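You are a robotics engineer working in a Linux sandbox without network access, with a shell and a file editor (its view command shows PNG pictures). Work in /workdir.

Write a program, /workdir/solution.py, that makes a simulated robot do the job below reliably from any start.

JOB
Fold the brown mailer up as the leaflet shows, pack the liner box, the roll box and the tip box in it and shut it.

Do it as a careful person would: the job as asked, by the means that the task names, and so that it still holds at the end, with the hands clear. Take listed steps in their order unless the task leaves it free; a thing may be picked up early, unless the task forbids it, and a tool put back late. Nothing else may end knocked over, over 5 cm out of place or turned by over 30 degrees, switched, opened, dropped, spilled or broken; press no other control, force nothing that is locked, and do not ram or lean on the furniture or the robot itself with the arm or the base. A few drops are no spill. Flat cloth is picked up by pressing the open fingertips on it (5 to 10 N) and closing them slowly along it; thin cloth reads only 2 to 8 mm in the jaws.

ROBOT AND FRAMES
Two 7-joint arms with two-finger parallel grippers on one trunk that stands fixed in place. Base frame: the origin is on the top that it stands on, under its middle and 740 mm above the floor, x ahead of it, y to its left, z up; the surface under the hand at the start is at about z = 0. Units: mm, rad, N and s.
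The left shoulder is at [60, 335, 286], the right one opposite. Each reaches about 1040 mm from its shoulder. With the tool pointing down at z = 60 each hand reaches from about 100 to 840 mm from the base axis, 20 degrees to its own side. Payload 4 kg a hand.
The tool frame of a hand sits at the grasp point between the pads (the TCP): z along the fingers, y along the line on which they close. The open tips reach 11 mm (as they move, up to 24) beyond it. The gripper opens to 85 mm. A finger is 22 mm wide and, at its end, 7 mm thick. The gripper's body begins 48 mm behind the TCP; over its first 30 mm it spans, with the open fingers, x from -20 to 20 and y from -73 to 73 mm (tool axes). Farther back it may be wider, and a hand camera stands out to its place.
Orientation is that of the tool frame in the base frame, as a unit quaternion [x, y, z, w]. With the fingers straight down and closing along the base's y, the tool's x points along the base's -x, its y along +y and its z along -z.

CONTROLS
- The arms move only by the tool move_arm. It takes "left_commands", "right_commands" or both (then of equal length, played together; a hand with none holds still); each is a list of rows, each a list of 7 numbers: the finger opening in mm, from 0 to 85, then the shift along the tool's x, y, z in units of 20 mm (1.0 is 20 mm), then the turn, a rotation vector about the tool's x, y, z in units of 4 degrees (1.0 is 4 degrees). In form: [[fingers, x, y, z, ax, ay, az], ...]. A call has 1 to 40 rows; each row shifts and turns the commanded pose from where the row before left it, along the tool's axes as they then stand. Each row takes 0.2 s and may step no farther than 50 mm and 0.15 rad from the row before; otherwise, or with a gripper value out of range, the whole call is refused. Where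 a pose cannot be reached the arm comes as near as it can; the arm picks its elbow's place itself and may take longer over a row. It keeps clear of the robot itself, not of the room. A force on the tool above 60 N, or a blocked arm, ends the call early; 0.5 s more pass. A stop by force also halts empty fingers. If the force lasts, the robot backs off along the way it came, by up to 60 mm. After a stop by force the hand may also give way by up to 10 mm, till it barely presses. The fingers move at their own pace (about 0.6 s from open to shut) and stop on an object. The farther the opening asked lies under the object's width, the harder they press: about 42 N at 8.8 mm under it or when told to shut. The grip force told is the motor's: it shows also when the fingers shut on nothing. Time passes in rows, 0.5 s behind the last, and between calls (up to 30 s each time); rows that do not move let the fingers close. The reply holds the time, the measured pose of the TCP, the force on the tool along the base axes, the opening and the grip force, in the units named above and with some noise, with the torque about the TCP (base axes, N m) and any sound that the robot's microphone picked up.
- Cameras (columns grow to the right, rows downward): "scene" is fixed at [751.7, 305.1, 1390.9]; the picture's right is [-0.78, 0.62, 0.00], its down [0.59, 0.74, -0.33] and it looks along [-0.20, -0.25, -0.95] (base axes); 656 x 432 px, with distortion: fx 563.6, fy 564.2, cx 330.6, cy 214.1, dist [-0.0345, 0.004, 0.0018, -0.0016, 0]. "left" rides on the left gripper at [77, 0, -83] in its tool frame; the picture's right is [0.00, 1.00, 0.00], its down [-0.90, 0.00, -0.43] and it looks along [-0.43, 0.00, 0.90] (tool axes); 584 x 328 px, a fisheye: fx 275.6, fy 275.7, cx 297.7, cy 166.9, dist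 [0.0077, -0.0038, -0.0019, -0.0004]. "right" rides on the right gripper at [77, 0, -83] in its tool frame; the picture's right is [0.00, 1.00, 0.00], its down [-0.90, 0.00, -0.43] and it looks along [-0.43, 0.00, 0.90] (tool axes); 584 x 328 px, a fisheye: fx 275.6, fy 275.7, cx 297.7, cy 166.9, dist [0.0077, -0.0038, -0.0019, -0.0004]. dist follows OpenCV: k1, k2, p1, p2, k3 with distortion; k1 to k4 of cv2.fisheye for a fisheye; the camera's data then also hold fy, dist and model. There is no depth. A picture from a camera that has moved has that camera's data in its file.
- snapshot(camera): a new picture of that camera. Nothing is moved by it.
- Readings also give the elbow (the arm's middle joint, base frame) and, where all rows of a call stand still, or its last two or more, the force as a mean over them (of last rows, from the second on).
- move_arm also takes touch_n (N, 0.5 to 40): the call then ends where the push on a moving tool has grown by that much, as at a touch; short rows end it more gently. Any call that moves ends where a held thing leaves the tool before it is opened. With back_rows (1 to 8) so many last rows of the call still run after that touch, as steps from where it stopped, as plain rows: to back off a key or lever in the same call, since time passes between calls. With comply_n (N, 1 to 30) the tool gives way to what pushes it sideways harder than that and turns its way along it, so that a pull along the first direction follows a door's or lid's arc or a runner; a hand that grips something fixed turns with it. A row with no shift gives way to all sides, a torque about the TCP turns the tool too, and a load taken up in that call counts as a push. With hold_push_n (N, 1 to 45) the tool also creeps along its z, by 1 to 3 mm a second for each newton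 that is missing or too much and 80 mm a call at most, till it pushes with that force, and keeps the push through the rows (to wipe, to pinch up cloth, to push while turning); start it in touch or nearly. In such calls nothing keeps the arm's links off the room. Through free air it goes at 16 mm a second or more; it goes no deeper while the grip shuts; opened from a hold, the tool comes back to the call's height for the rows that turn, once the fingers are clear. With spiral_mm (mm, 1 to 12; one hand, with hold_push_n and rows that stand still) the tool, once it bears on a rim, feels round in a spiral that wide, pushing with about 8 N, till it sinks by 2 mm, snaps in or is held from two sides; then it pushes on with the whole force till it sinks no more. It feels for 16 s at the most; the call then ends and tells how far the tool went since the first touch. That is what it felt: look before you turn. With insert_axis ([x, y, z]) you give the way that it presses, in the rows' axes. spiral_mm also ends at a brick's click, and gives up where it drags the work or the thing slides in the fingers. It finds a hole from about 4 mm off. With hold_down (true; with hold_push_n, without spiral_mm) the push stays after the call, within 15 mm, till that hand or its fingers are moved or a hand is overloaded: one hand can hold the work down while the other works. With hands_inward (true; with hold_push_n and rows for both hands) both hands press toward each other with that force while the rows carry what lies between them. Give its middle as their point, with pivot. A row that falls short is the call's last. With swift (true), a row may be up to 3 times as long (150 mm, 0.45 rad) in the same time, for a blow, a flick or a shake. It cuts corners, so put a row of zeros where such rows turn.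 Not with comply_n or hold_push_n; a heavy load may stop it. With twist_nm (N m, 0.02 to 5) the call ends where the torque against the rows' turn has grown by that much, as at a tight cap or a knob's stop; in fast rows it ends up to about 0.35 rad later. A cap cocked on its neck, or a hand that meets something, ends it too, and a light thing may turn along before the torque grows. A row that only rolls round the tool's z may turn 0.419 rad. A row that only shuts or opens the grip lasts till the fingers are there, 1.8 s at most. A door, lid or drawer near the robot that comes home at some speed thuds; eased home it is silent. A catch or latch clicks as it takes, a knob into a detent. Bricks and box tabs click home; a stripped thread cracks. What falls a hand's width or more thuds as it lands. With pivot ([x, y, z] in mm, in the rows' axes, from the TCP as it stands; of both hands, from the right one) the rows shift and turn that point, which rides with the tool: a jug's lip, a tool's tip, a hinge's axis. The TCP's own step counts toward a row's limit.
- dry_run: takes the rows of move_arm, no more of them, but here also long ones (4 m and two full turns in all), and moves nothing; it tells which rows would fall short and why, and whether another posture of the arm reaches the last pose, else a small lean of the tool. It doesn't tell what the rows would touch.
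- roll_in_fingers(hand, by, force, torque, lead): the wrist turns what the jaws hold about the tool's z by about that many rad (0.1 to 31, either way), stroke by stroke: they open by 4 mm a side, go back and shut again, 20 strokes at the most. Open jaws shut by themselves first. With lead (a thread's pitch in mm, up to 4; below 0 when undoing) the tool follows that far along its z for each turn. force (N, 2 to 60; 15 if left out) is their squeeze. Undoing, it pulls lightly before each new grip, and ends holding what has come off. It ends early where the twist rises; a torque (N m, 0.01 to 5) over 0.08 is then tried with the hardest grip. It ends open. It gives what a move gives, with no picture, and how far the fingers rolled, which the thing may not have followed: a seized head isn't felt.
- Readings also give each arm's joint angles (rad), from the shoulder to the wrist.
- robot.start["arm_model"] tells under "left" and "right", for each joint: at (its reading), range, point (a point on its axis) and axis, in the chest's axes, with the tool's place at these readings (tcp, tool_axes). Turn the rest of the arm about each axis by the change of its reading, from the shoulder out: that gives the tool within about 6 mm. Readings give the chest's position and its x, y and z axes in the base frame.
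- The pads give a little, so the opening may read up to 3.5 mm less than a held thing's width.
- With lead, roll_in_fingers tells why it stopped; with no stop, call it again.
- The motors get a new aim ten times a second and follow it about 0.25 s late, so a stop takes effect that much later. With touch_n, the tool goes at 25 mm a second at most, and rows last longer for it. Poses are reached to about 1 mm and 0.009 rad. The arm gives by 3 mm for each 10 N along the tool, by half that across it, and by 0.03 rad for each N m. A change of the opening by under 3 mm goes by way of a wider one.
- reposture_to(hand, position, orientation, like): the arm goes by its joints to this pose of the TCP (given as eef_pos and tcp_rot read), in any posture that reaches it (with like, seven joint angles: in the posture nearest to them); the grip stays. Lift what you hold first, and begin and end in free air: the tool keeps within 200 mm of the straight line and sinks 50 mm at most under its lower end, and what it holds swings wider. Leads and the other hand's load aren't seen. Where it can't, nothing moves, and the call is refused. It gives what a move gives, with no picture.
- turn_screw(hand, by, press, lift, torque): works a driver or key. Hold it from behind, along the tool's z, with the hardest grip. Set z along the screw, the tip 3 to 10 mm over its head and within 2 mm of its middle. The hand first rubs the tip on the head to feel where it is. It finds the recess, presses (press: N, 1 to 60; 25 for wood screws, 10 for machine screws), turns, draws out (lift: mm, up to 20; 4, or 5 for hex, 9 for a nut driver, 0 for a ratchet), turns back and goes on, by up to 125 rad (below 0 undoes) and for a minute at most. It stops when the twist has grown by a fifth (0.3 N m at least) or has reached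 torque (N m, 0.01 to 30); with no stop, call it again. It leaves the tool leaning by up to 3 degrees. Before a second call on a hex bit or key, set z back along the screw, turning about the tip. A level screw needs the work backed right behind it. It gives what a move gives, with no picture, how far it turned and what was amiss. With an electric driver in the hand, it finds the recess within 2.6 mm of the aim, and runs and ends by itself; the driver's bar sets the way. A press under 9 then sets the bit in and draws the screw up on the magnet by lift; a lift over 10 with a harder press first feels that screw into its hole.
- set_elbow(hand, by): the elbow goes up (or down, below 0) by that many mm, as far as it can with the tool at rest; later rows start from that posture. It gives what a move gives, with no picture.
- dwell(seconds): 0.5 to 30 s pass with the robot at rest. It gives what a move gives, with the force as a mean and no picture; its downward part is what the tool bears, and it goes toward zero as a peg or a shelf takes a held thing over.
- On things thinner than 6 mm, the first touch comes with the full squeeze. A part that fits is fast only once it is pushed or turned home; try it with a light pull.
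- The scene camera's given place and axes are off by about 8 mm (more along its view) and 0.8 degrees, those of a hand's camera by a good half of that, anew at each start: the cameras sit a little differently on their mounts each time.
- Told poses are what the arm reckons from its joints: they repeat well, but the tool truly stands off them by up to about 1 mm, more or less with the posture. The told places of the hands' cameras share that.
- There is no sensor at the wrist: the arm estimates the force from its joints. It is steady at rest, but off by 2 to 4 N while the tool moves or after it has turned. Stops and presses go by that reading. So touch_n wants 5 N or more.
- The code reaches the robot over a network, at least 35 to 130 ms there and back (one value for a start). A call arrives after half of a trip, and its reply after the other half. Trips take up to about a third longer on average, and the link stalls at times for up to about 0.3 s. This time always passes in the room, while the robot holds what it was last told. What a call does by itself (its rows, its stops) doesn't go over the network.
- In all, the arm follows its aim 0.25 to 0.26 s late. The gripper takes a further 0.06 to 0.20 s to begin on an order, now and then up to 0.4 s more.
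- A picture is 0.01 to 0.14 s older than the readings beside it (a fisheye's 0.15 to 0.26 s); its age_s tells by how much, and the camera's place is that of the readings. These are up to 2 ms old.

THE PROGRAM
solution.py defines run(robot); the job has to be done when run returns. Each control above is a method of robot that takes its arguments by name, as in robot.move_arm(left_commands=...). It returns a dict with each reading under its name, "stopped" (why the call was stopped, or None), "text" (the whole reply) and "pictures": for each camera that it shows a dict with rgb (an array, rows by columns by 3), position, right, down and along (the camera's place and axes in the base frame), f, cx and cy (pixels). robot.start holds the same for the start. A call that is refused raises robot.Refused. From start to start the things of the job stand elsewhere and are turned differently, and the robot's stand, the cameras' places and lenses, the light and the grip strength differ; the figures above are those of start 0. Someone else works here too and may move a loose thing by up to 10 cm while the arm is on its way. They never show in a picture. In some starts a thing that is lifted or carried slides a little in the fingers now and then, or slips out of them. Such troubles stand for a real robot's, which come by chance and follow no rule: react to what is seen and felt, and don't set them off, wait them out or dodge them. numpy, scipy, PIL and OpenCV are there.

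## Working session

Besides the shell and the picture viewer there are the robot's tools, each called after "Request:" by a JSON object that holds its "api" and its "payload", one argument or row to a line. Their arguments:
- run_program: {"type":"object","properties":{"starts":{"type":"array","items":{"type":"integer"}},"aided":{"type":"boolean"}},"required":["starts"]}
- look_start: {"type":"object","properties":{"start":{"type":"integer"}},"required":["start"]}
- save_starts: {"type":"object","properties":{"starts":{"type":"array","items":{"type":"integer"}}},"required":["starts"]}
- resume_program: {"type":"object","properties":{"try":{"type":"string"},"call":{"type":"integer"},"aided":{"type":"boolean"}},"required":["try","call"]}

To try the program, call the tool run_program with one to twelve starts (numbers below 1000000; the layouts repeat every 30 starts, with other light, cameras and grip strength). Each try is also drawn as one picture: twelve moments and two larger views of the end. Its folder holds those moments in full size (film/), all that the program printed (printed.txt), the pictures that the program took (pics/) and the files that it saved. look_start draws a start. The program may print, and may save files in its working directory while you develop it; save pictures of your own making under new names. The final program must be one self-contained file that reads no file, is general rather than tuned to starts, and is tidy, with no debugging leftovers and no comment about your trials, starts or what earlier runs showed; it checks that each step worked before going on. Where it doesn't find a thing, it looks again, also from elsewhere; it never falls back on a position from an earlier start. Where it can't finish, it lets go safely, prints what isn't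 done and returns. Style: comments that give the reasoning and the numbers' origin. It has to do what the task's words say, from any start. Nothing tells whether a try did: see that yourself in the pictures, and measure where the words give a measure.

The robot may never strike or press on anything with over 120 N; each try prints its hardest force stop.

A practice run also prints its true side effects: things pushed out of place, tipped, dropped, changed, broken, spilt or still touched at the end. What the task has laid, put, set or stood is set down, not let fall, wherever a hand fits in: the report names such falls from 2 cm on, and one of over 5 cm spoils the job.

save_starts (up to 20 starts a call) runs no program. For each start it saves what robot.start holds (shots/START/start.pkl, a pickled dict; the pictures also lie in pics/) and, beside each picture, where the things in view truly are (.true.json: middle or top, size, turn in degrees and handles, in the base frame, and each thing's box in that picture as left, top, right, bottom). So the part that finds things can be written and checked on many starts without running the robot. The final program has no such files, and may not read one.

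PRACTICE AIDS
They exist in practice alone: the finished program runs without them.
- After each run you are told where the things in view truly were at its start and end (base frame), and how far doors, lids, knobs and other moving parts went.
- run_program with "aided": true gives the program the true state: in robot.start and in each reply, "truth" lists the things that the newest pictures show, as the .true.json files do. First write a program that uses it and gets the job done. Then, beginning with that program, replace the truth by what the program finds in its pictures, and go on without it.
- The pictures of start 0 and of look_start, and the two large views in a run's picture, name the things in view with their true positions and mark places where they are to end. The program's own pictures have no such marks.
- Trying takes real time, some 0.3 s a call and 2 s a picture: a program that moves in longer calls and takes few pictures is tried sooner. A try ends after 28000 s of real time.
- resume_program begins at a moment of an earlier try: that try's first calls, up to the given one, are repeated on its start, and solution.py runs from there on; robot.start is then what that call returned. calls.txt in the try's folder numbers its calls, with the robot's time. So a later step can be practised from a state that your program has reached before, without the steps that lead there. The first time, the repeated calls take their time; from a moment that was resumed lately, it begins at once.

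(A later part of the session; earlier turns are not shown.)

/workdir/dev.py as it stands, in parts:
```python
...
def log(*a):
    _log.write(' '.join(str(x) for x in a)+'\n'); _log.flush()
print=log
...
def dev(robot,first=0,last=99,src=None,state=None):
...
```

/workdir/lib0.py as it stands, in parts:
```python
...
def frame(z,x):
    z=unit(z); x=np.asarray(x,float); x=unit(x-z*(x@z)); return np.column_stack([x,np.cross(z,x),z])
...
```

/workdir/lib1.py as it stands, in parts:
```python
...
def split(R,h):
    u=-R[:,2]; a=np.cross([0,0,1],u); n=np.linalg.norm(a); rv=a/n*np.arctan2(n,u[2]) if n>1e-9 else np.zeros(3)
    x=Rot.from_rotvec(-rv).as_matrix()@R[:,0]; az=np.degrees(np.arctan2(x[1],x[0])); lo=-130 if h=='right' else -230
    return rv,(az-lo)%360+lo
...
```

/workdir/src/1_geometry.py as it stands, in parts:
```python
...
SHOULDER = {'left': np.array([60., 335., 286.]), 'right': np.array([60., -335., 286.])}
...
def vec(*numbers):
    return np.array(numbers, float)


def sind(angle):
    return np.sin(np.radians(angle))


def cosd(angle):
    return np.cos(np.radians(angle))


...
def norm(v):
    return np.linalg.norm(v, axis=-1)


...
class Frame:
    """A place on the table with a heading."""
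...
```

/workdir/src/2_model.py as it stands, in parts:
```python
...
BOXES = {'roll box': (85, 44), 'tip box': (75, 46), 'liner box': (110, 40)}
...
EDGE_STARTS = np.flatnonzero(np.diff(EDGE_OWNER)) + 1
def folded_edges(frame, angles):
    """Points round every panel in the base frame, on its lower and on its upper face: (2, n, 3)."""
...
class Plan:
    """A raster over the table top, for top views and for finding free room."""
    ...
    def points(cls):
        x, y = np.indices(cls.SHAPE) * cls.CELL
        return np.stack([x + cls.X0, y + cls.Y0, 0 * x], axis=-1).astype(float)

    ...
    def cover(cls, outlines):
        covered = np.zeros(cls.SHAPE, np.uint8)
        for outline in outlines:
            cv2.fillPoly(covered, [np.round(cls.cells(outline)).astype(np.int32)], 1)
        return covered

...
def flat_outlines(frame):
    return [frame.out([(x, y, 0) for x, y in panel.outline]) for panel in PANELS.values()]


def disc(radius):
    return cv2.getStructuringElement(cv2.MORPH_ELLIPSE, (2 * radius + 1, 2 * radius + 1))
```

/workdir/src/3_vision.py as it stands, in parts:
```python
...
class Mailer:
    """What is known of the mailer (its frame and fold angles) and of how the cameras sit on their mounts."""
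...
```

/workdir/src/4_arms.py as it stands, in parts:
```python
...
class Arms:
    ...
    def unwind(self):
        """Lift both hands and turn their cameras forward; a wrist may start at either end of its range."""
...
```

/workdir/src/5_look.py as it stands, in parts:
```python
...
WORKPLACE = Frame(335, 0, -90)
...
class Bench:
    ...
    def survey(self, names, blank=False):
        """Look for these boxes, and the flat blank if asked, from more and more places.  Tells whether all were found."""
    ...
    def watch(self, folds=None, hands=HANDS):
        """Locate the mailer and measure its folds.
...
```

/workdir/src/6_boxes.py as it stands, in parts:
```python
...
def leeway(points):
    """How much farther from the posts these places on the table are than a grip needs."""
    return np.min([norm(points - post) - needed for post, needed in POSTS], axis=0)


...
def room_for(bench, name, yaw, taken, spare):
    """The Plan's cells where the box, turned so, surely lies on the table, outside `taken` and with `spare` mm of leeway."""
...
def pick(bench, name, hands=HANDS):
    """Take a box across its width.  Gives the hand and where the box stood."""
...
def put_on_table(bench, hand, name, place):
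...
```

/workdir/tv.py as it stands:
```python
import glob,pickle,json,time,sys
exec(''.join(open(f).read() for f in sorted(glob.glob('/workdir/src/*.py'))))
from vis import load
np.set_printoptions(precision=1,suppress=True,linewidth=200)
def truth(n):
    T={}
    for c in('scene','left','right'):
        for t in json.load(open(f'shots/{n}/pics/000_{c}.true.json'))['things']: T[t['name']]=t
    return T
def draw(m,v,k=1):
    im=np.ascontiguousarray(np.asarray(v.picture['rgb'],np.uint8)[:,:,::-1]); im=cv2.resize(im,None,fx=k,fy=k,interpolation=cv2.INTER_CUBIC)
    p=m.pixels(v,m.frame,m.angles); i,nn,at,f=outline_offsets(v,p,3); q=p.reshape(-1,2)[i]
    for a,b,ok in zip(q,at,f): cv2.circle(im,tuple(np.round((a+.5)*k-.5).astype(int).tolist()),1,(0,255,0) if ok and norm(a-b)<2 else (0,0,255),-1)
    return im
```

```bash
cd /workdir && cat src/5_look.py; timeout 500 python t3.py
```

```text
# ------------------------------------------------------- looking and sliding

# Here both arms reach every fold, and the base stays on the shallowest table.
WORKPLACE = Frame(335, 0, -90)
# Middle of the smallest circle round the blank: turned about it, the blank sweeps the least room.
PIVOT = vec(0, 52, 0)
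# Pairs of opposite inside corners of the outline, each with the way out of it.
# Two shut fingertips that stand in such a pair cage the blank.
CAGES = (((124, 134.5, 1, 0), (-124, 134.5, -1, 0)),
         ((161.5, -68.5, .7, -.7), (-161.5, 68.5, -.7, .7)),
         ((161.5, 68.5, .7, .7), (-161.5, -68.5, -.7, -.7)))
# Where fingertips stand on the table beside the blank to lift its walls.
FINGER_ROOM = (rectangle(240, 280, -30, 20), rectangle(-280, -240, -30, 20), rectangle(-50, -10, -160, -125))
# Middle of the two hands (x, y) and their cameras' azimuth.  The first three
# cover the table and show each camera the blank from opposite sides.
LOOKOUTS = ((325, 0, 180), (480, 0, 0), (260, 0, 0), (450, -200, 150), (330, 150, 30), (300, -250, 30))


class Bench:
    """Knows where the mailer and the boxes are, and looks for them."""

    def __init__(self, robot):
        self.arms, self.mailer = Arms(robot), Mailer()
        self.boxes = {}
        self.footholds = []

    def look_from(self, x, y, azimuth, hands=HANDS):
        """Pictures from 400 above the table; the tips clear the upright lid (251) and the leaflet (265)."""
        arms = self.arms
        arms.frame = BASE
        azimuths = {hand: attitude(arms.aim[hand].R, hand)[1] for hand in hands}
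        # A leaning hand straightens as it rises, or its wrist would be overbent.
        arms.move({hand: [arms.aim[hand]._replace(R=upright(azimuths[hand])).raised(314)] for hand in hands})
        places = {hand: vec(x, y - side * 140, 290) for side, hand in HAND.items() if hand in hands}
        arms.move(arms.route({hand: tip_at(place, upright(within_wrist(hand, place, azimuths[hand])))
                              for hand, place in places.items()}, 314))
        for hand in hands:
            arms.swing(hand, azimuth if hand == 'right' else -azimuth)
        return [arms.view(hand) for hand in hands]

    def survey(self, names, blank=False):
        """Look for these boxes, and the flat blank if asked, from more and more places.  Tells whether all were found."""
        views = []
        for number, lookout in enumerate(LOOKOUTS):
            views += self.look_from(*lookout)
            if number < 2:
                continue
            if blank:
                self.mailer.frame = find_blank(views)
                if self.mailer.frame is None or self.mailer.fit(views, calibrate=True) < .7:
                    continue
            found = {name: self.agreed_box(name, views) for name in names}
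            if None not in found.values():
                self.boxes.update(found)
                return True
            if number == 2:
                views.append(self.arms.view('scene'))
        return False

    def locate(self, names):
        missing = [name for name in names if name not in self.boxes]
        if missing and not self.survey(missing):
            raise GiveUp('could not find the ' + ' and the '.join(missing))

    def agreed_box(self, name, views):
        """The box's frame, if two views agree on it: the leaflet's drawings and things on the floor shift between views."""
        seen = [(misfit, frame, i) for i, view in enumerate(views)
                for misfit, frame in find_box(name, view, self.mailer.mounts[view.camera])]
        for misfit, frame, i in sorted(seen, key=lambda candidate: candidate[0]):
            if misfit < 6 and any(j != i and other_misfit < 12 and norm(other.origin - frame.origin) < 20
                                  for other_misfit, other, j in seen):
                return frame
        return None

    def watch(self, folds=None, hands=HANDS):
        """Locate the mailer and measure its folds.

        `folds` gives, for those just worked on, the angle that is expected and
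        the range to try.  Leaves the working frame on the mailer.
        """
        mailer, folds = self.mailer, folds or {}
        mailer.angles.update({name: angles[0] for name, angles in folds.items()})
        before = mailer.frame, dict(mailer.angles)
        free = [name for name in PANELS if name in folds or mailer.angles[name] and name not in mailer.fixed]
        views = []
        for lookout in LOOKOUTS[:2]:
            views += self.look_from(*lookout, hands)
            for anew in (False, True):
                mailer.frame, mailer.angles = before[0], dict(before[1])
                if anew:
                    mailer.search(views)
                    if not any(mailer.angles.values()):
                        mailer.frame = find_blank(views) or mailer.frame
                for name in [*folds] * 2:
                    mailer.scan(views, name, *folds[name][1:])
                if mailer.fit(views, free) > .6:
                    self.arms.frame = mailer.frame
                    return views
        raise GiveUp('the mailer is not where it was, or not in the shape that it should have')


def slide_path(frame, direction):
    """Frames that take the blank to the workplace: straight to the turning place, then round in that direction."""
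    angle = wrap(WORKPLACE.yaw - frame.yaw)
    if abs(angle) > 60:
        angle = direction * (direction * angle % 360)
    start, end = frame.out(PIVOT), WORKPLACE.out(PIVOT)
    steps = [(point, frame.yaw) for point in np.linspace(start, end, 2 + int(norm(end - start) / 16))]
    steps += [(end, yaw) for yaw in frame.yaw + np.linspace(0, angle, 2 + int(abs(angle) / 5))[1:]]
    return [Frame(*(point - turn((0, 0, 1), yaw) @ PIVOT)[:2], yaw) for point, yaw in steps]


def swept_room(path):
    """The table that the blank and the fingertips need on that path, with 15 to spare except where it sets out."""
    outlines = [outline for frame in path[min(2, len(path) - 1):] for outline in flat_outlines(frame)]
    outlines += [WORKPLACE.out([(x, y, 0) for x, y in room]) for room in FINGER_ROOM]
    return cv2.dilate(Plan.cover(outlines), disc(3)) | Plan.cover(flat_outlines(path[0]) + flat_outlines(path[1]))


def cage_pose(hand, frame, corner, flip, out=0, z=-1.8):
    """A fingertip in that corner of the blank, or `out` mm out of it, and the hand's lean.

    It is aimed 1.8 below the table top, since it climbs onto the card unless it
    bears on the table a little.  The camera points inward unless flipped.
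    """
    x, y, out_x, out_y = corner
    point = frame.out((x + out * out_x, y + out * out_y, z))
    pose, angle = reaching(hand, point, frame.yaw + 180 * ((x > 0) != flip))
    return tip_over(*point, pose.R), angle


def cage_strokes(path, boxes):
    """Ways to cage the blank as (frames of the path that it serves for, {hand: (corner, flip)}), best first."""
    strokes = []
    for rank, corners in enumerate(CAGES):
        for pair, flips in itertools.product((corners, corners[::-1]), itertools.product((False, True), repeat=2)):
            grips, count, worst = dict(zip(HANDS, zip(pair, flips))), 0, 0
            tips = [cage_pose(hand, path[0], *grips[hand], out=18)[0].tip for hand in HANDS]
            if any(np.all(np.abs(frame.into(tip)[:2]) < vec(*BOXES[name]) / 2 + 18)
                   for tip in tips for name, frame in boxes.items()):
                continue
            for frame in path:
                poses, leans = zip(*(cage_pose(hand, frame, *grips[hand]) for hand in HANDS))
                crossed = poses[0].p[1] < poses[1].p[1] - 25
                if crossed or max(leans) > 9 or any(wrist_turn(pose, hand) > 160 or norm(pose.p[:2]) < 140
                                                    for hand, pose in zip(HANDS, poses)):
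                    break
                count, worst = count + 1, max(worst, *leans)
            if count > 1:
                # Beyond the table's edge, 435 ahead at the least, the card may sag and pass under a fingertip.
                ahead = max(cage_pose(hand, path[count - 1], *grips[hand])[0].p[0] for hand in HANDS)
                doubt = 12 * (ahead > 425 and count < 12)
                merit = count + 20 * (count == len(path)) - worst - 6 * (rank > 0) - 2 * sum(flips) - doubt
                strokes.append((merit, path[:count], grips))
    return [stroke[1:] for stroke in sorted(strokes, key=lambda stroke: -stroke[0])]


def slide_blank(bench, path):
    """One stroke along the path, as far as one cage serves."""
    arms = bench.arms
    arms.frame = BASE
    for frames, grips in cage_strokes(path, bench.boxes):
        def poses(frame, *places):
            return {hand: [cage_pose(hand, frame, *grips[hand], out, z)[0] for out, z in places] for hand in HANDS}

        start = {hand: path[0] for hand, path in poses(frames[0], (18, 10)).items()}
        stroke = {hand: [cage_pose(hand, frame, *grips[hand])[0] for frame in frames] for hand in HANDS}
        arms.face(start, 200)
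        if arms.can_reach({hand: way + stroke[hand][::4] for hand, way in arms.route(start, 200).items()}):
            break
    else:
        raise GiveUp('the blank lies where the hands cannot cage it')
    arms.travel(start, 200)
    arms.move(poses(frames[0], (18, .3), (0, .3), (0, -1.8)), step=8)
    arms.move(stroke)
    bench.mailer.frame = frames[-1]
    arms.move(poses(frames[-1], (2, .3), (10, .3), (10, 40)), step=15)

0 dir1 r:r(200,290,165) l:r(125,180,60) | (-124, 134.5)->181 l0 (124, 134.5)->270 l0 | r:r0 t:r4 l:r0 0.5s
1 dir1 r:r(170,240,45) l:r(100,140,60) | (-124, 134.5)->182 l0 (124, 134.5)->270 l0 | r:r0 t:r0 l:r0 0.5s
2 dir1 l:r(215,305,165) | (-124, 134.5)->181 l0 (124, 134.5)->270 l0 | r:r0 t:r0 l:r0 0.3s
3 dir-1 r:r(175,240,45) l:r(105,145,60) | (-161.5, -68.5)->-15 l0 (124, 134.5)->-90 l0 | r:r0 t:r0 l:r0 0.6s
4 dir1 | (161.5, 68.5)f->270 l0 | r:r0 t:r0 l:r0 0.1s
5 dir1 r:r(175,240,45) l:r(95,130,60) | (-124, 134.5)->186 l0 (124, 134.5)->270 l0 | r:r0 t:r0 l:r0 0.5s
6 dir1 r:l(90,-125,105) l:r(145,205,45) | (-124, 134.5)->183 l0 (124, 134.5)->270 l0 | r:l0 t:r0 l:r0 0.5s
7 dir1 r:r(90,125,60) l:r(185,265,15) | (-124, 134.5)->183 l0 (124, 134.5)->270 l0 | r:r0 t:r0 l:r0 0.5s
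8 dir1 r:r(90,125,60) t:r(135,215,60) | (-161.5, 68.5)->193 l1 (124, 134.5)->270 l0 | r:r0 t:r0 l:r0 0.5s
9 dir1 r:r(140,220,60) | (-124, 134.5)->182 l0 (124, 134.5)->270 l0 | r:r0 t:r0 l:r0 0.3s
10 dir-1 | (-124, 134.5)->-6 l0 (124, 134.5)->-90 l0 | r:r0 t:r0 l:r0 0.1s
11 dir1 l:r(120,200,45) | (-124, 134.5)->183 l0 (124, 134.5)->270 l0 | r:r0 t:r6 l:r0 0.4s
12 dir1 r:l(90,-125,120) l:r(155,215,45) | (-124, 134.5)->182 l0 (124, 134.5)->270 l0 | r:l0 t:r0 l:r0 0.6s
13 dir1 r:l(90,-125,105) | (161.5, 68.5)f->270 l0 | r:l0 t:r0 l:r0 0.3s
14 dir1 r:r(170,245,30) | (-161.5, 68.5)->196 l0 (124, 134.5)->270 l0 | r:r0 t:r6 l:r0 0.3s
15 dir-1 r:r(225,280,30) l:r(135,205,45) | (-124, 134.5)->-6 l3 (124, 134.5)->-90 l0 | r:r0 t:r0 l:r0 0.6s
16 dir1 r:r(90,125,75) | (161.5, 68.5)f->270 l0 | r:r0 t:r0 l:r0 0.3s
17 dir-1 l:r(650,-180,60) | (-124, 134.5)->-6 l0 (124, 134.5)->-90 l0 | r:r0 t:r4 l:r0 0.3s
18 dir1 r:r(125,185,60) l:l(50,-145,90) | (-124, 134.5)->182 l0 (124, 134.5)->270 l0 | r:r0 t:r0 l:l0 0.5s
19 dir-1 r:r(175,240,45) l:r(100,155,45) | (-161.5, -68.5)->-16 l8 (124, 134.5)->-90 l0 | r:r0 t:r0 l:r0 0.6s
20 dir1 r:r(165,200,165) | (124, 134.5)->-90 l0 | r:r0 t:r0 l:r0 0.3s
21 dir1 | (-124, 134.5)->183 l3 (124, 134.5)->270 l0 | r:r3 t:r0 l:r0 0.2s
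22 dir1 l:r(205,285,150) | (161.5, 68.5)f->270 l0 | r:r0 t:r0 l:r0 0.3s
23 dir1 l:l(90,-125,105) | (-124, 134.5)->183 l0 (124, 134.5)->270 l0 | r:r0 t:r0 l:l0 0.3s
24 dir1 r:r(115,180,45) | (-124, 134.5)->186 l0 (124, 134.5)->270 l0 | r:r0 t:r0 l:r0 0.3s
25 dir1 l:r(110,155,60) | (-124, 134.5)->182 l0 (124, 134.5)->270 l0 | r:r0 t:r0 l:r0 0.3s
26 dir1 r:r(175,240,45) l:r(100,140,60) | (-124, 134.5)->186 l0 (124, 134.5)->270 l0 | r:r0 t:r0 l:r0 0.5s
27 dir1 l:r(195,240,135) | (124, 134.5)->-90 l0 | r:r0 t:r0 l:r0 0.3s
28 dir1 l:r(95,130,60) | (-124, 134.5)->183 l0 (124, 134.5)->270 l0 | r:r0 t:r0 l:r0 0.3s
29 dir1 r:r(100,185,165) | (161.5, 68.5)f->270 l0 | r:r0 t:r0 l:r0 0.3s
```

```bash
cd /workdir && cat > stub.py <<'EOF'

def _test(bench):
    mailer=bench.mailer
    bench.arms.unwind()
    bench.survey(BOXES, blank=True)
    bench.footholds = [shoulder + 45 * vec(cosd(a), sind(a), 0) for shoulder in SHOULDER.values() for a in range(0, 360, 45)]
    bench.footholds += [vec(-40, 0, 0), *flat_outlines(mailer.frame)[0], *(frame.origin for frame in bench.boxes.values())]
    name=min(BOXES,key=lambda n:leeway(bench.boxes[n].origin))
    log('NEAREST',name,bench.boxes[name].origin,bench.boxes[name].yaw,leeway(bench.boxes[name].origin))
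    hand,place=pick(bench,name)
    log('PICKED',hand,place.origin,place.yaw)
    put_on_table(bench,hand,name,place)
    bench.watch()
_do=draw_out
def draw_out(bench,name):
    log('DRAW',name,bench.boxes[name].origin); _do(bench,name); log('DRAWN',bench.boxes[name].origin,_T[name]['centre'],_T[name]['yaw'])
STEPS=(('test',_test),)
def run(robot): dev(robot)
EOF
./mk stub.py; cat > t12.py <<'EOF'
exec(open('tv.py').read())
class B: pass
for n in range(30):
    T=truth(n); F=lambda k:Frame(*T[k]['centre'][:2],T[k]['yaw']); b=B(); b.mailer=Mailer(); m=b.mailer; m.frame=F('brown mailer'); b.boxes={k:F(k) for k in BOXES}
    b.footholds=[s+45*vec(cosd(a),sind(a),0) for s in SHOULDER.values() for a in range(0,360,45)]+[vec(-40,0,0),*flat_outlines(m.frame)[0],*(f.origin for f in b.boxes.values())]
    for k,f in b.boxes.items():
        if leeway(f.origin)<12:
            o=f'{n} {k} {f.origin[:2]} lee {leeway(f.origin):.0f}'
            for fr in (m.frame,WORKPLACE):
                taken = cv2.dilate(Plan.cover(np.split(folded_edges(fr, m.angles)[0], EDGE_STARTS)), disc(5))
                free = Plan.points()[room_for(b, k, f.yaw, taken, max(0, leeway(f.origin)) + 35)]
                o+=f' -> {free[norm(free - f.origin).argmin()][:2] if len(free) else None}'
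            print(o)
EOF
python t12.py
```

```text
6 roll box [110. -41.] lee 5 -> [130. -85.] -> [125. -90.]
8 liner box [179. 329.] lee -13 -> [ 105. -110.] -> [200. 240.]
9 liner box [203. 329.] lee 11 -> [175. 195.] -> [155. 180.]
10 roll box [192. 316.] lee 1 -> [200. 240.] -> [200. 240.]
16 liner box [147. 247.] lee -8 -> [165. 205.] -> [165. 205.]
20 liner box [179. 309.] lee -10 -> [135. 180.] -> [135. 180.]
21 roll box [192. 385.] lee 9 -> [ 125. -100.] -> [235. 310.]
25 roll box [188. 348.] lee -3 -> [210. 260.] -> [210. 260.]
28 roll box [187. 276.] lee 8 -> [205. 230.] -> [200. 225.]
```

```bash
cd /workdir && cat src/2_model.py src/3_vision.py
```

```text
# -------------------------------------------------------------- the things

# Length and width of the small boxes; all are BOX_HEIGHT high.
BOXES = {'roll box': (85, 44), 'tip box': (75, 46), 'liner box': (110, 40)}
BOX_HEIGHT = 16

# The blank's measures, taken from top views of it.  The card is 3 thick and
# its creases act as hinges in its middle plane.
HALF_CARD = 1.5
HALF_LENGTH, HALF_WIDTH = 98.3, 59
WALL = 71
RIM = WALL + HALF_CARD
LID_LENGTH, TUCK_LENGTH = 114.5, 64.5


class Panel(NamedTuple):
    """A stiff part of the blank: the panel it hangs on, its crease and its outline when flat."""
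    parent: object
    crease: tuple
    axis: tuple
    outline: list


def rectangle(x0, x1, y0, y1):
    return [(x0, y0), (x1, y0), (x1, y1), (x0, y1)]


def make_panels():
    panels = {
        'base': Panel(None, (0, 0), (1, 0), rectangle(-98.3, 98.3, -59, 59)),
        'front': Panel('base', (0, -59), (-1, 0), rectangle(-96.5, 96.5, -130, -59)),
        'back': Panel('base', (0, 59), (1, 0), rectangle(-96.5, 96.5, 59, 130)),
        'lid': Panel('back', (0, 130), (1, 0), rectangle(-87, 87, 130, 244.5)),
        'tuck': Panel('lid', (0, 244.5), (1, 0), [(-83, 244.5), (83, 244.5), (83, 292), (77, 303), (66, 309),
                                                 (-66, 309), (-77, 303), (-83, 292)]),
    }
    ear = [(95, 62.6), (150, 62.6), (150, 112), (125, 126), (95, 129)]
    for side in HAND:
        for name, parent, crease, outline in (
                ('front ear', 'front', 95, [(x, -y) for x, y in ear]),
                ('back ear', 'back', 95, ear),
                ('wing', 'lid', 87, [(87, 133), (100, 135), (125, 150), (150, 182), (150, 217), (87, 238)]),
                ('outer wall', 'base', 98.3, rectangle(98.3, 169.3, -60, 60)),
                ('wall top', ('outer wall', side), 169.3, rectangle(169.3, 176, -57, 57)),
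                ('inner wall', ('wall top', side), 176, [(176, -57), (246.5, -53), (246.5, 53), (176, 57)])):
            panels[name, side] = Panel(parent, (side * crease, 0), (0, -side), [(side * x, y) for x, y in outline])
    return panels


def outline_points(outline, spacing):
    corners = np.array(outline, float)
    return np.vstack([np.linspace(a, b, int(np.ceil(norm(b - a) / spacing)), endpoint=False)
                      for a, b in zip(corners, np.roll(corners, -1, axis=0))])


PANELS = make_panels()
EDGES = {name: outline_points(panel.outline, 7) for name, panel in PANELS.items()}
EDGE_OWNER = np.repeat(np.arange(len(EDGES)), [len(points) for points in EDGES.values()])
EDGE_STARTS = np.flatnonzero(np.diff(EDGE_OWNER)) + 1


def folded_edges(frame, angles):
    """Points round every panel in the base frame, on its lower and on its upper face: (2, n, 3)."""
    placed, faces = {None: (np.eye(3), np.zeros(3))}, []
    for name, panel in PANELS.items():
        R, shift = placed[panel.parent]
        if angles.get(name):
            fold, crease = turn((*panel.axis, 0), angles[name]), vec(*panel.crease, HALF_CARD)
            R, shift = R @ fold, R @ (crease - fold @ crease) + shift
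        placed[name] = R, shift
        lower = EDGES[name] @ R[:, :2].T + shift
        faces.append(np.stack([lower, lower + 2 * HALF_CARD * R[:, 2]]))
    return frame.out(np.concatenate(faces, axis=1))


def box_corners(name, frame, margin=(0, 0)):
    """The eight corners of a small box, whose frame lies under its middle; the first four are its foot."""
    x, y = vec(*BOXES[name]) / 2 + margin
    return frame.out([(*corner, z) for z in (0, BOX_HEIGHT) for corner in rectangle(-x, x, -y, y)])


class Plan:
    """A raster over the table top, for top views and for finding free room."""
    CELL, X0, Y0, SHAPE = 5, -200, -850, (250, 300)

    @classmethod
    def cells(cls, points):
        return (np.asarray(points)[..., 1::-1] - (cls.Y0, cls.X0)) / cls.CELL

    @classmethod
    def points(cls):
        x, y = np.indices(cls.SHAPE) * cls.CELL
        return np.stack([x + cls.X0, y + cls.Y0, 0 * x], axis=-1).astype(float)

    @classmethod
    def cover(cls, outlines):
        covered = np.zeros(cls.SHAPE, np.uint8)
        for outline in outlines:
            cv2.fillPoly(covered, [np.round(cls.cells(outline)).astype(np.int32)], 1)
        return covered

    @classmethod
    def stamp(cls, outlines, radius):
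        """Outlines that lie round the origin, as a kernel for filtering a raster."""
        row, column = -cls.X0 // cls.CELL + radius, -cls.Y0 // cls.CELL
        covered = cls.cover([np.asarray(outline) + (radius * cls.CELL, 0, 0) for outline in outlines])
        return covered[row - radius:row + radius + 1, column - radius:column + radius + 1]


def flat_outlines(frame):
    return [frame.out([(x, y, 0) for x, y in panel.outline]) for panel in PANELS.values()]


def disc(radius):
    return cv2.getStructuringElement(cv2.MORPH_ELLIPSE, (2 * radius + 1, 2 * radius + 1))


# -------------------------------------------------------------------- seeing

class View:
    """One picture, in colours relative to the grey of the table."""

    def __init__(self, camera, picture):
        self.camera, self.picture = camera, picture
        self.position = vec(*picture['position'])
        self.axes = np.array([picture['right'], picture['down'], picture['along']], float)
        rgb = cv2.GaussianBlur(np.asarray(picture['rgb'], np.float32)[..., :3], (0, 0), .8) + 1
        # Of what is well lit, the table is the large part that is least warm in colour.
        coarse = cv2.resize(rgb, None, fx=1 / 6, fy=1 / 6, interpolation=cv2.INTER_AREA).reshape(-1, 3)
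        lit = coarse[coarse[:, 1] > .65 * np.percentile(coarse[:, 1], 85)]
        order = np.argsort(lit[:, 0] / lit[:, 2])
        red, green, blue = np.moveaxis(rgb / np.median(lit[order[len(lit) // 12:len(lit) // 3]], axis=0), -1, 0)
        self.light = (red + green + blue) / 3
        self.red, self.blue = np.log(red / green), np.log(blue / green)
        # The card has log(R/G) = 0.18 and log(B/G) = -0.26 in sun and shade alike.
        warmth = (self.red - self.blue) / .44
        self.card = np.clip(warmth, 0, 1) * np.clip((2.3 - warmth) * 2, 0, 1) * np.clip(self.red * 10 + 1, 0, 1)
        # The lens's rim and the dark fingers, low in the picture, tell nothing about what is behind them.
        low = np.arange(len(rgb))[:, None] > picture['cy'] + 25
        self.blind = (self.light < .12) | (low & (self.light < .42) & (self.card < .7))
        self.card[self.blind] = .5

    def project(self, points, mount=np.zeros(6)):
        """Pixels of base-frame points.  `mount`: the camera's shift (mm) and turn (rad) from its told place."""
        q = ((points - self.position) @ self.axes.T - mount[:3]) @ Rotation.from_rotvec(mount[3:]).as_matrix()
        k = self.picture['dist']
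        if self.picture['model'] == 'fisheye':
            radius = norm(q[..., :2]) + 1e-9
            angle = np.minimum(np.arctan2(radius, q[..., 2]), 1.5)
            xy = q[..., :2] * (angle * np.polyval([*k[3::-1], 1], angle ** 2) / radius)[..., None]
        else:
            x, y = np.moveaxis(np.clip(q[..., :2] / np.maximum(q[..., 2:], 1), -1.5, 1.5), -1, 0)
            r2 = x * x + y * y
            scale = np.polyval([k[4], k[1], k[0], 1], r2)
            xy = np.stack([x * scale + 2 * k[2] * x * y + k[3] * (r2 + 2 * x * x),
                           y * scale + 2 * k[3] * x * y + k[2] * (r2 + 2 * y * y)], axis=-1)
        return xy * (self.picture['f'], self.picture['fy']) + (self.picture['cx'], self.picture['cy'])

    def colour(self, box):
        """About 1 on that box's print (blue, orange, green), 0 or less on the table and the card."""
        strength = {'roll box': self.blue / .4,
                    'tip box': np.minimum(self.red + .69 * self.blue, self.red) / .25,
                    'liner box': -np.maximum(self.red, self.blue) / .3}[box]
        return strength * (self.light > .15)

    def silhouette(self, pixels):
        """What the mailer covers, given the pixels of folded_edges."""
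        covered = np.zeros(self.card.shape, np.uint8)
        for face in (*pixels, pixels.mean(axis=0)):
            for outline in np.split(np.round(face * 8).astype(np.int32), EDGE_STARTS):
                cv2.fillPoly(covered, [outline], 1, shift=3)
        return covered


def sample(image, pixels, outside):
    pixels = pixels.astype(np.float32)
    return cv2.remap(image.astype(np.float32), pixels[..., 0], pixels[..., 1], cv2.INTER_LINEAR,
                     borderMode=cv2.BORDER_CONSTANT, borderValue=outside)


def find_blank(views):
    """The flat blank's frame to about 10 mm, or None: its outline is slid and turned over a top view."""
    card, seen = np.zeros(Plan.SHAPE, np.float32), np.zeros(Plan.SHAPE, np.float32)
    for view in views:
        pixels = view.project(Plan.points())
        weight = 1 - sample(view.blind, pixels, 1)
        card, seen = card + weight * (sample(view.card, pixels, 0) - .4), seen + weight
    card /= np.maximum(seen, 1)
    best, found = .2, None
    for yaw in range(0, 360, 4):
        inside = Plan.stamp(flat_outlines(Frame(yaw=yaw)), 70)
        around = cv2.dilate(inside, disc(5)) - inside
        score = cv2.filter2D(card, -1, (inside.astype(np.float32) - around) / inside.sum(),
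                             borderType=cv2.BORDER_CONSTANT)
        if score.max() > best:
            best, found = score.max(), Frame(*Plan.points().reshape(-1, 3)[score.argmax(), :2], yaw)
    return found


def find_box(name, view, mount, z=0):
    """Candidates for a small box that stands at height z, as (misfit in mm, frame).

    Each is printed in its own colour all round a white label, so the hull of
    a coloured patch is its silhouette; a cuboid of the known size is fitted to it.
    """
    colour = view.colour(name)
    weak = (colour > .33).astype(np.uint8)
    weak &= cv2.dilate((cv2.blur(colour, (3, 3)) > .5).astype(np.uint8), disc(45))
    count, labels, stats, _ = cv2.connectedComponentsWithStats(cv2.morphologyEx(weak, cv2.MORPH_CLOSE, disc(2)))
    plan_pixels = view.project(Plan.points() + (0, 0, z + BOX_HEIGHT / 2), mount)
    directions = np.column_stack([cosd(np.arange(0, 360, 10)), sind(np.arange(0, 360, 10))])
    length, width = BOXES[name]
    candidates = []
    for label in np.flatnonzero(stats[1:count, cv2.CC_STAT_AREA] > 25) + 1:
        hull = cv2.convexHull(cv2.findNonZero((labels == label).astype(np.uint8)))
        inside = cv2.fillConvexPoly(np.zeros_like(weak), hull, 1)
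        cells = Plan.points()[sample(inside, plan_pixels, 0) > .5][:, :2]
        if not .4 < len(cells) * Plan.CELL ** 2 / (length * width) < 3:
            continue
        extent = (hull[:, 0] @ directions.T).max(axis=0)
        mm_per_pixel = Plan.CELL * np.sqrt(len(cells) / inside.sum())

        def misses(x):
            corners = view.project(box_corners(name, Frame(*x)) + (0, 0, z), mount)
            return ((corners @ directions.T).max(axis=0) - extent) * mm_per_pixel

        best = min((least_squares(misses, [*cells.mean(axis=0), yaw], loss='soft_l1', diff_step=1e-3)
                    for yaw in (30, 90, 150)), key=lambda result: result.cost)
        candidates.append((np.sqrt(np.mean(best.fun ** 2)), Frame(*best.x)))
    return candidates


def outline_offsets(view, pixels, reach):
    """Where the card really ends, along the normals of the modelled silhouette.

    Gives each silhouette point's index into the flattened `pixels`, its
    normal, the pixel at which an edge was found and whether one was.
    """
    normals = []
    for outline in np.split(pixels.mean(axis=0), EDGE_STARTS):
        along = np.roll(outline, -1, axis=0) - np.roll(outline, 1, axis=0)
        across = along[:, ::-1] * (1, -1) / (norm(along)[:, None] + 1e-9)
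        normals.append(across * np.sign(np.sum(across * (outline - outline.mean(axis=0)), axis=1))[:, None])
    normals = np.vstack(normals)
    index = np.arange(len(normals)) + len(normals) * (np.sum((pixels[1] - pixels[0]) * normals, axis=1) > 0)
    points = pixels.reshape(-1, 2)[index]

    def along_normals(image, steps, outside):
        return sample(image, points[:, None] + normals[:, None] * vec(*steps)[:, None], outside)

    free = along_normals(view.silhouette(pixels), (2.5, 5), 1).max(axis=1) < .3
    free &= along_normals(view.blind, (-3, 0, 3), 1).max(axis=1) < .3
    steps = np.arange(-reach - 2, reach + 2.1, .5)
    profile = along_normals(np.where(view.blind, np.nan, view.card), steps, np.nan)
    drop = np.nan_to_num(profile[:, :-6] - profile[:, 6:])
    steps = steps[3:-3]
    peak = np.argmax(drop * (1 - .25 * np.abs(steps) / reach), axis=1)
    weight = np.clip(drop - .6 * drop[np.arange(len(peak)), peak, None], 0, None) * (np.abs(steps - steps[peak, None]) <= 2)
    offset = weight @ steps / (weight.sum(axis=1) + 1e-9)
    return index[free], normals[free], (points + normals * offset[:, None])[free], drop.max(axis=1)[free] > .35


class Mailer:
    """What is known of the mailer (its frame and fold angles) and of how the cameras sit on their mounts."""
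    # The hand cameras are off by some 4.5 mm and 0.45 degrees, the scene camera by about twice that.
    MOUNT_SPREAD = vec(4, 4, 4, .008, .008, .008)

    def __init__(self):
        self.frame, self.angles = None, {name: 0. for name in PANELS}
        self.fixed = set()
        self.mounts = {camera: np.zeros(6) for camera in (*HANDS, 'scene')}

    def pixels(self, view, frame, angles):
        return view.project(folded_edges(frame, angles), self.mounts[view.camera])

    def overlap(self, views, frame, angles):
        """Card pixels inside the modelled silhouette, less the others inside it."""
        return sum(np.sum(view.card - .5, where=view.silhouette(self.pixels(view, frame, angles)) > 0)
                   for view in views)

    def scan(self, views, name, low, high):
        """Set one angle to where the silhouette suits best; among equals, nearest to what was expected."""
        self.angles[name] = max(
            [self.angles[name], *np.arange(low, high + 1., 8)],
            key=lambda a: self.overlap(views, self.frame, {**self.angles, name: a}) - abs(a - self.angles[name]))

    def search(self, views):
        """Find the mailer anew in its present shape, in case it was moved: up to 120 mm and 36 degrees."""
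        for shift, steps, twist in ((30, 4, 18), (10, 2, 6)):
            shifts = np.arange(-steps, steps + 1) * shift
            self.frame = max((self.frame.moved(dx, dy, k * twist) for dx in shifts for dy in shifts for k in range(-2, 3)),
                             key=lambda frame: self.overlap(views, frame, self.angles))

    def fit(self, views, free=(), calibrate=False, reaches=(16, 12, 8, 6, 4, 4, 3, 3)):
        """Draw the modelled silhouette onto the card's edges.  Gives the share of it that lies on them.

        Gauss-Newton with Cauchy weights, over the frame, the `free` angles and,
        to calibrate, the mounts: as the blank's size is known, views with the
        wrists turned opposite ways tell a camera's error from the blank's place.
        """
        cameras = sorted({view.camera for view in views}) if calibrate else []
        start = np.concatenate([[0, 0, 0], [self.angles[name] for name in free], *(self.mounts[c] for c in cameras)])
        spread = np.concatenate([[100, 100, 30], [8] * len(free), *(self.MOUNT_SPREAD for _ in cameras)])
        expected = np.where(np.arange(len(start)) < 3 + len(free), start, 0)

        def unpack(x):
            mounts = {**self.mounts, **dict(zip(cameras, x[3 + len(free):].reshape(-1, 6)))}
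            return self.frame.moved(*x[:3]), {**self.angles, **dict(zip(free, x[3:]))}, mounts

        def pixels(x):
            frame, angles, mounts = unpack(x)
            points = folded_edges(frame, angles)
            return [view.project(points, mounts[view.camera]) for view in views]

        x = start
        for reach in reaches:
            modelled = pixels(x)
            edges = [outline_offsets(view, p, reach) for view, p in zip(views, modelled)]
            found = np.concatenate([edge[3] for edge in edges])

            def misses(projected):
                return np.concatenate([np.sum((at - p.reshape(-1, 2)[index]) * normals, axis=1)
                                       for p, (index, normals, at, _) in zip(projected, edges)])

            miss = misses(modelled)
            slopes = np.column_stack([(miss - misses(pixels(x + step))) * 200 for step in np.diag(spread / 200)])
            change = np.zeros(len(x))
            for scale in (reach / 2, reach / 4, reach / 4):
                # Neighbouring points share their errors, hence the weight of a quarter.
                weight = .25 * found / (1 + ((miss - slopes @ change) / scale) ** 2)
                change = np.linalg.solve(slopes.T @ (slopes * weight[:, None]) + np.eye(len(x)),
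                                         slopes.T @ (miss * weight) + (expected - x) / spread)
            x = x + change * spread
        self.frame, self.angles, self.mounts = unpack(x)
        return np.sum(found & (np.abs(miss) < 2)) / max(len(found), 100)
```

Request:
{"api": "run_program", "payload": {
  "starts": [16,20,25],
  "aided": true
}}

```text
start 16: the program ran to its end; ended at 121 s after 45 calls; force stops 0; side effects: none; picture: runs/055_start16/film.png
truly, at the start (base frame, mm): brown mailer middle [433.0, -4.0, 2.0], turned 167.0 degrees; liner box middle [147.0, 247.0, 8.0], turned 6.0 degrees; brown mailer inside top [432.0, -8.0, 3.0], turned 167.0 degrees; roll box middle [136.0, 10.0, 8.0], turned -66.0 degrees; tip box middle [685.0, -275.0, 8.0], turned -131.0 degrees; brown mailer lid middle [392.0, -187.0, 2.0], turned to -0.0 degrees (shut 90.0, open 0.0); brown mailer left lid wing middle [502.0, -212.0, 2.0], turned to 0.0 degrees (shut 90.0, open 0.0); brown mailer back wall middle [412.0, -96.0, 2.0], turned to -0.0 degrees (shut 90.0, open 0.0); brown mailer front wall middle [454.0, 88.0, 2.0], turned to 0.0 degrees (shut 90.0, open 0.0); brown mailer tuck flap middle [372.0, -274.0, 2.0], turned to -0.0 degrees (shut 90.0, open 0.0); brown mailer left back ear middle [531.0, -122.0, 2.0], turned to 0.0 degrees (shut 90.0, open 0.0); brown mailer left front ear middle [572.0, 60.0, 2.0], turned to -0.0 degrees (shut 90.0, open 0.0); brown mailer right lid wing middle [281.0, -162.0, 2.0], turned to 0.0 degrees (shut 90.0, open 0.0); brown mailer right front ear middle [336.0, 114.0, 2.0], turned to -0.0 degrees (shut 90.0, open 0.0); brown mailer right back ear middle [294.0, -68.0, 2.0], turned to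 0.0 degrees (shut 90.0, open 0.0); brown mailer left outer wall middle [564.0, -34.0, 2.0], turned to -0.0 degrees (shut 90.0, open 0.0)
truly, at the end (base frame, mm): brown mailer middle [433.0, -4.0, 2.0], turned 167.0 degrees; liner box middle [181.0, 206.0, 8.0], turned 8.0 degrees; brown mailer inside top [432.0, -8.0, 3.0], turned 167.0 degrees; roll box middle [136.0, 10.0, 8.0], turned -66.0 degrees; tip box middle [685.0, -275.0, 8.0], turned -131.0 degrees; brown mailer right front ear middle [336.0, 114.0, 2.0], turned to -0.0 degrees (shut 90.0, open 0.0); brown mailer right lid wing middle [281.0, -162.0, 2.0], turned to 0.0 degrees (shut 90.0, open 0.0); brown mailer right back ear middle [294.0, -68.0, 2.0], turned to 0.0 degrees (shut 90.0, open 0.0); brown mailer lid middle [392.0, -187.0, 2.0], turned to -0.0 degrees (shut 90.0, open 0.0); brown mailer back wall middle [412.0, -96.0, 2.0], turned to -0.0 degrees (shut 90.0, open 0.0); brown mailer right outer wall middle [303.0, 26.0, 2.0], turned to -0.0 degrees (shut 90.0, open 0.0); brown mailer right wall top middle [265.0, 34.0, 2.0], turned to 0.0 degrees (shut 90.0, open 0.0); brown mailer right inner wall middle [228.0, 43.0, 2.0], turned to 0.0 degrees (shut 90.0, open 0.0); brown mailer front wall middle [454.0, 88.0, 2.0], turned to 0.0 degrees (shut 90.0, open 0.0); brown mailer tuck flap middle [372.0, -274.0, 2.0], turned to -0.0 degrees (shut 90.0, open 0.0); brown mailer left lid wing middle [502.0, -212.0, 2.0], turned to 0.0 degrees (shut 90.0, open 0.0)
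truly, parts that move: brown mailer lid turns from 90 (shut) to 0 (open) degrees: -0 at the start, -0 to -0 on the way, -0 at the end; brown mailer left lid wing turns from 90 (shut) to 0 (open) degrees: 0 at the start, 0 to 0 on the way, 0 at the end; brown mailer back wall turns from 90 (shut) to 0 (open) degrees: -0 at the start, -0 to -0 on the way, -0 at the end; brown mailer front wall turns from 90 (shut) to 0 (open) degrees: 0 at the start, 0 to 0 on the way, 0 at the end; brown mailer tuck flap turns from 90 (shut) to 0 (open) degrees: -0 at the start, -0 to -0 on the way, -0 at the end; brown mailer left back ear turns from 90 (shut) to 0 (open) degrees: 0 at the start, 0 to 0 on the way, 0 at the end; brown mailer left front ear turns from 90 (shut) to 0 (open) degrees: -0 at the start, -0 to -0 on the way, -0 at the end; brown mailer right lid wing turns from 90 (shut) to 0 (open) degrees: 0 at the start, 0 to 0 on the way, 0 at the end

start 20: the program ran to its end; ended at 126 s after 46 calls; force stops 0; side effects: none; picture: runs/055_start20/film.png
truly, at the start (base frame, mm): brown mailer middle [318.0, -115.0, 2.0], turned -114.0 degrees; liner box middle [179.0, 309.0, 8.0], turned -124.0 degrees; brown mailer inside top [321.0, -117.0, 3.0], turned -114.0 degrees; roll box middle [246.0, 234.0, 8.0], turned 46.0 degrees; tip box middle [611.0, -369.0, 8.0], turned 38.0 degrees; brown mailer lid middle [489.0, -191.0, 2.0], turned to -0.0 degrees (shut 90.0, open 0.0); brown mailer tuck flap middle [571.0, -227.0, 2.0], turned to -0.0 degrees (shut 90.0, open 0.0); brown mailer left inner wall middle [403.0, 78.0, 2.0], turned to 0.0 degrees (shut 90.0, open 0.0); brown mailer right lid wing middle [443.0, -295.0, 2.0],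 turned to 0.0 degrees (shut 90.0, open 0.0); brown mailer left wall top middle [388.0, 43.0, 2.0], turned to 0.0 degrees (shut 90.0, open 0.0); brown mailer back wall middle [404.0, -154.0, 2.0], turned to -0.0 degrees (shut 90.0, open 0.0); brown mailer left lid wing middle [535.0, -87.0, 2.0], turned to 0.0 degrees (shut 90.0, open 0.0); brown mailer left outer wall middle [372.0, 7.0, 2.0], turned to -0.0 degrees (shut 90.0, open 0.0); brown mailer right back ear middle [354.0, -264.0, 2.0], turned to 0.0 degrees (shut 90.0, open 0.0); brown mailer left back ear middle [452.0, -42.0, 2.0], turned to 0.0 degrees (shut 90.0, open 0.0); brown mailer left front ear middle [282.0, 34.0, 2.0], turned to -0.0 degrees (shut 90.0, open 0.0)
truly, at the end (base frame, mm): brown mailer middle [318.0, -115.0, 2.0], turned -114.0 degrees; liner box middle [135.0, 180.0, 8.0], turned -124.0 degrees; brown mailer inside top [321.0, -117.0, 3.0], turned -114.0 degrees; roll box middle [246.0, 234.0, 8.0], turned 46.0 degrees; tip box middle [611.0, -369.0, 8.0], turned 38.0 degrees; brown mailer back wall middle [404.0, -154.0, 2.0], turned to -0.0 degrees (shut 90.0, open 0.0); brown mailer left inner wall middle [403.0, 78.0, 2.0], turned to 0.0 degrees (shut 90.0, open 0.0); brown mailer front wall middle [232.0, -77.0, 2.0], turned to 0.0 degrees (shut 90.0, open 0.0); brown mailer right outer wall middle [263.0, -238.0, 2.0], turned to -0.0 degrees (shut 90.0, open 0.0); brown mailer left front ear middle [282.0, 34.0, 2.0], turned to -0.0 degrees (shut 90.0, open 0.0); brown mailer left wall top middle [388.0, 43.0, 2.0], turned to 0.0 degrees (shut 90.0, open 0.0); brown mailer right back ear middle [354.0, -264.0, 2.0], turned to 0.0 degrees (shut 90.0, open 0.0); brown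 mailer left outer wall middle [372.0, 7.0, 2.0], turned to -0.0 degrees (shut 90.0, open 0.0); brown mailer right front ear middle [183.0, -188.0, 2.0], turned to -0.0 degrees (shut 90.0, open 0.0); brown mailer right wall top middle [248.0, -273.0, 2.0], turned to 0.0 degrees (shut 90.0, open 0.0); brown mailer left back ear middle [452.0, -42.0, 2.0], turned to 0.0 degrees (shut 90.0, open 0.0)
truly, parts that move: brown mailer lid turns from 90 (shut) to 0 (open) degrees: -0 at the start, -0 to -0 on the way, -0 at the end; brown mailer tuck flap turns from 90 (shut) to 0 (open) degrees: -0 at the start, -0 to -0 on the way, -0 at the end; brown mailer left inner wall turns from 90 (shut) to 0 (open) degrees: 0 at the start, 0 to 0 on the way, 0 at the end; brown mailer right lid wing turns from 90 (shut) to 0 (open) degrees: 0 at the start, 0 to 0 on the way, 0 at the end; brown mailer left wall top turns from 90 (shut) to 0 (open) degrees: 0 at the start, 0 to 0 on the way, 0 at the end; brown mailer back wall turns from 90 (shut) to 0 (open) degrees: -0 at the start, -0 to -0 on the way, -0 at the end; brown mailer left lid wing turns from 90 (shut) to 0 (open) degrees: 0 at the start, 0 to 0 on the way, 0 at the end; brown mailer left outer wall turns from 90 (shut) to 0 (open) degrees: -0 at the start, -0 to -0 on the way, -0 at the end

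start 25: the program ran to its end; ended at 147 s after 44 calls; force stops 0; side effects: none; picture: runs/055_start25/film.png
truly, at the start (base frame, mm): brown mailer middle [437.0, -50.0, 2.0], turned 103.0 degrees; liner box middle [135.0, 132.0, 8.0], turned 178.0 degrees; brown mailer inside top [433.0, -51.0, 3.0], turned 103.0 degrees; roll box middle [188.0, 348.0, 8.0], turned -142.0 degrees; tip box middle [738.0, -267.0, 8.0], turned -22.0 degrees; brown mailer left outer wall middle [467.0, -181.0, 2.0], turned to -0.0 degrees (shut 90.0, open 0.0); brown mailer left back ear middle [374.0, -190.0, 2.0], turned to 0.0 degrees (shut 90.0, open 0.0); brown mailer left wall top middle [476.0, -219.0, 2.0], turned to 0.0 degrees (shut 90.0, open 0.0); brown mailer left inner wall middle [485.0, -256.0, 2.0], turned to 0.0 degrees (shut 90.0, open 0.0); brown mailer back wall middle [345.0, -72.0, 2.0], turned to -0.0 degrees (shut 90.0, open 0.0); brown mailer left front ear middle [555.0, -147.0, 2.0], turned to -0.0 degrees (shut 90.0, open 0.0); brown mailer left lid wing middle [280.0, -204.0, 2.0], turned to 0.0 degrees (shut 90.0, open 0.0); brown mailer right inner wall middle [388.0, 155.0, 2.0], turned to 0.0 degrees (shut 90.0, open 0.0); brown mailer front wall middle [528.0, -29.0, 2.0], turned to 0.0 degrees (shut 90.0, open 0.0); brown mailer right wall top middle [397.0, 118.0, 2.0], turned to 0.0 degrees (shut 90.0, open 0.0); brown mailer lid middle [254.0, -93.0, 2.0], turned to -0.0 degrees (shut 90.0, open 0.0)
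truly, at the end (base frame, mm): brown mailer middle [437.0, -50.0, 2.0], turned 103.0 degrees; liner box middle [135.0, 132.0, 8.0], turned 178.0 degrees; brown mailer inside top [433.0, -51.0, 3.0], turned 103.0 degrees; roll box middle [132.0, 340.0, 8.0], turned -146.0 degrees; tip box middle [738.0, -267.0, 8.0], turned -22.0 degrees; brown mailer right inner wall middle [388.0, 155.0, 2.0], turned to 0.0 degrees (shut 90.0, open 0.0); brown mailer right wall top middle [397.0, 118.0, 2.0], turned to 0.0 degrees (shut 90.0, open 0.0); brown mailer right back ear middle [318.0, 47.0, 2.0], turned to 0.0 degrees (shut 90.0, open 0.0); brown mailer right lid wing middle [228.0, 18.0, 2.0], turned to 0.0 degrees (shut 90.0, open 0.0); brown mailer right outer wall middle [406.0, 80.0, 2.0], turned to -0.0 degrees (shut 90.0, open 0.0); brown mailer right front ear middle [500.0, 89.0, 2.0], turned to -0.0 degrees (shut 90.0, open 0.0); brown mailer lid middle [254.0, -93.0, 2.0], turned to -0.0 degrees (shut 90.0, open 0.0); brown mailer back wall middle [345.0, -72.0, 2.0], turned to -0.0 degrees (shut 90.0, open 0.0)
truly, parts that move: brown mailer left outer wall turns from 90 (shut) to 0 (open) degrees: -0 at the start, -0 to -0 on the way, -0 at the end; brown mailer left back ear turns from 90 (shut) to 0 (open) degrees: 0 at the start, 0 to 0 on the way, 0 at the end; brown mailer left wall top turns from 90 (shut) to 0 (open) degrees: 0 at the start, 0 to 0 on the way, 0 at the end; brown mailer left inner wall turns from 90 (shut) to 0 (open) degrees: 0 at the start, 0 to 0 on the way, 0 at the end; brown mailer back wall turns from 90 (shut) to 0 (open) degrees: -0 at the start, -0 to -0 on the way, -0 at the end; brown mailer left front ear turns from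 90 (shut) to 0 (open) degrees: -0 at the start, -0 to -0 on the way, -0 at the end; brown mailer left lid wing turns from 90 (shut) to 0 (open) degrees: 0 at the start, 0 to 0 on the way, 0 at the end; brown mailer right inner wall turns from 90 (shut) to 0 (open) degrees: 0 at the start, 0 to 0 on the way, 0 at the end
```

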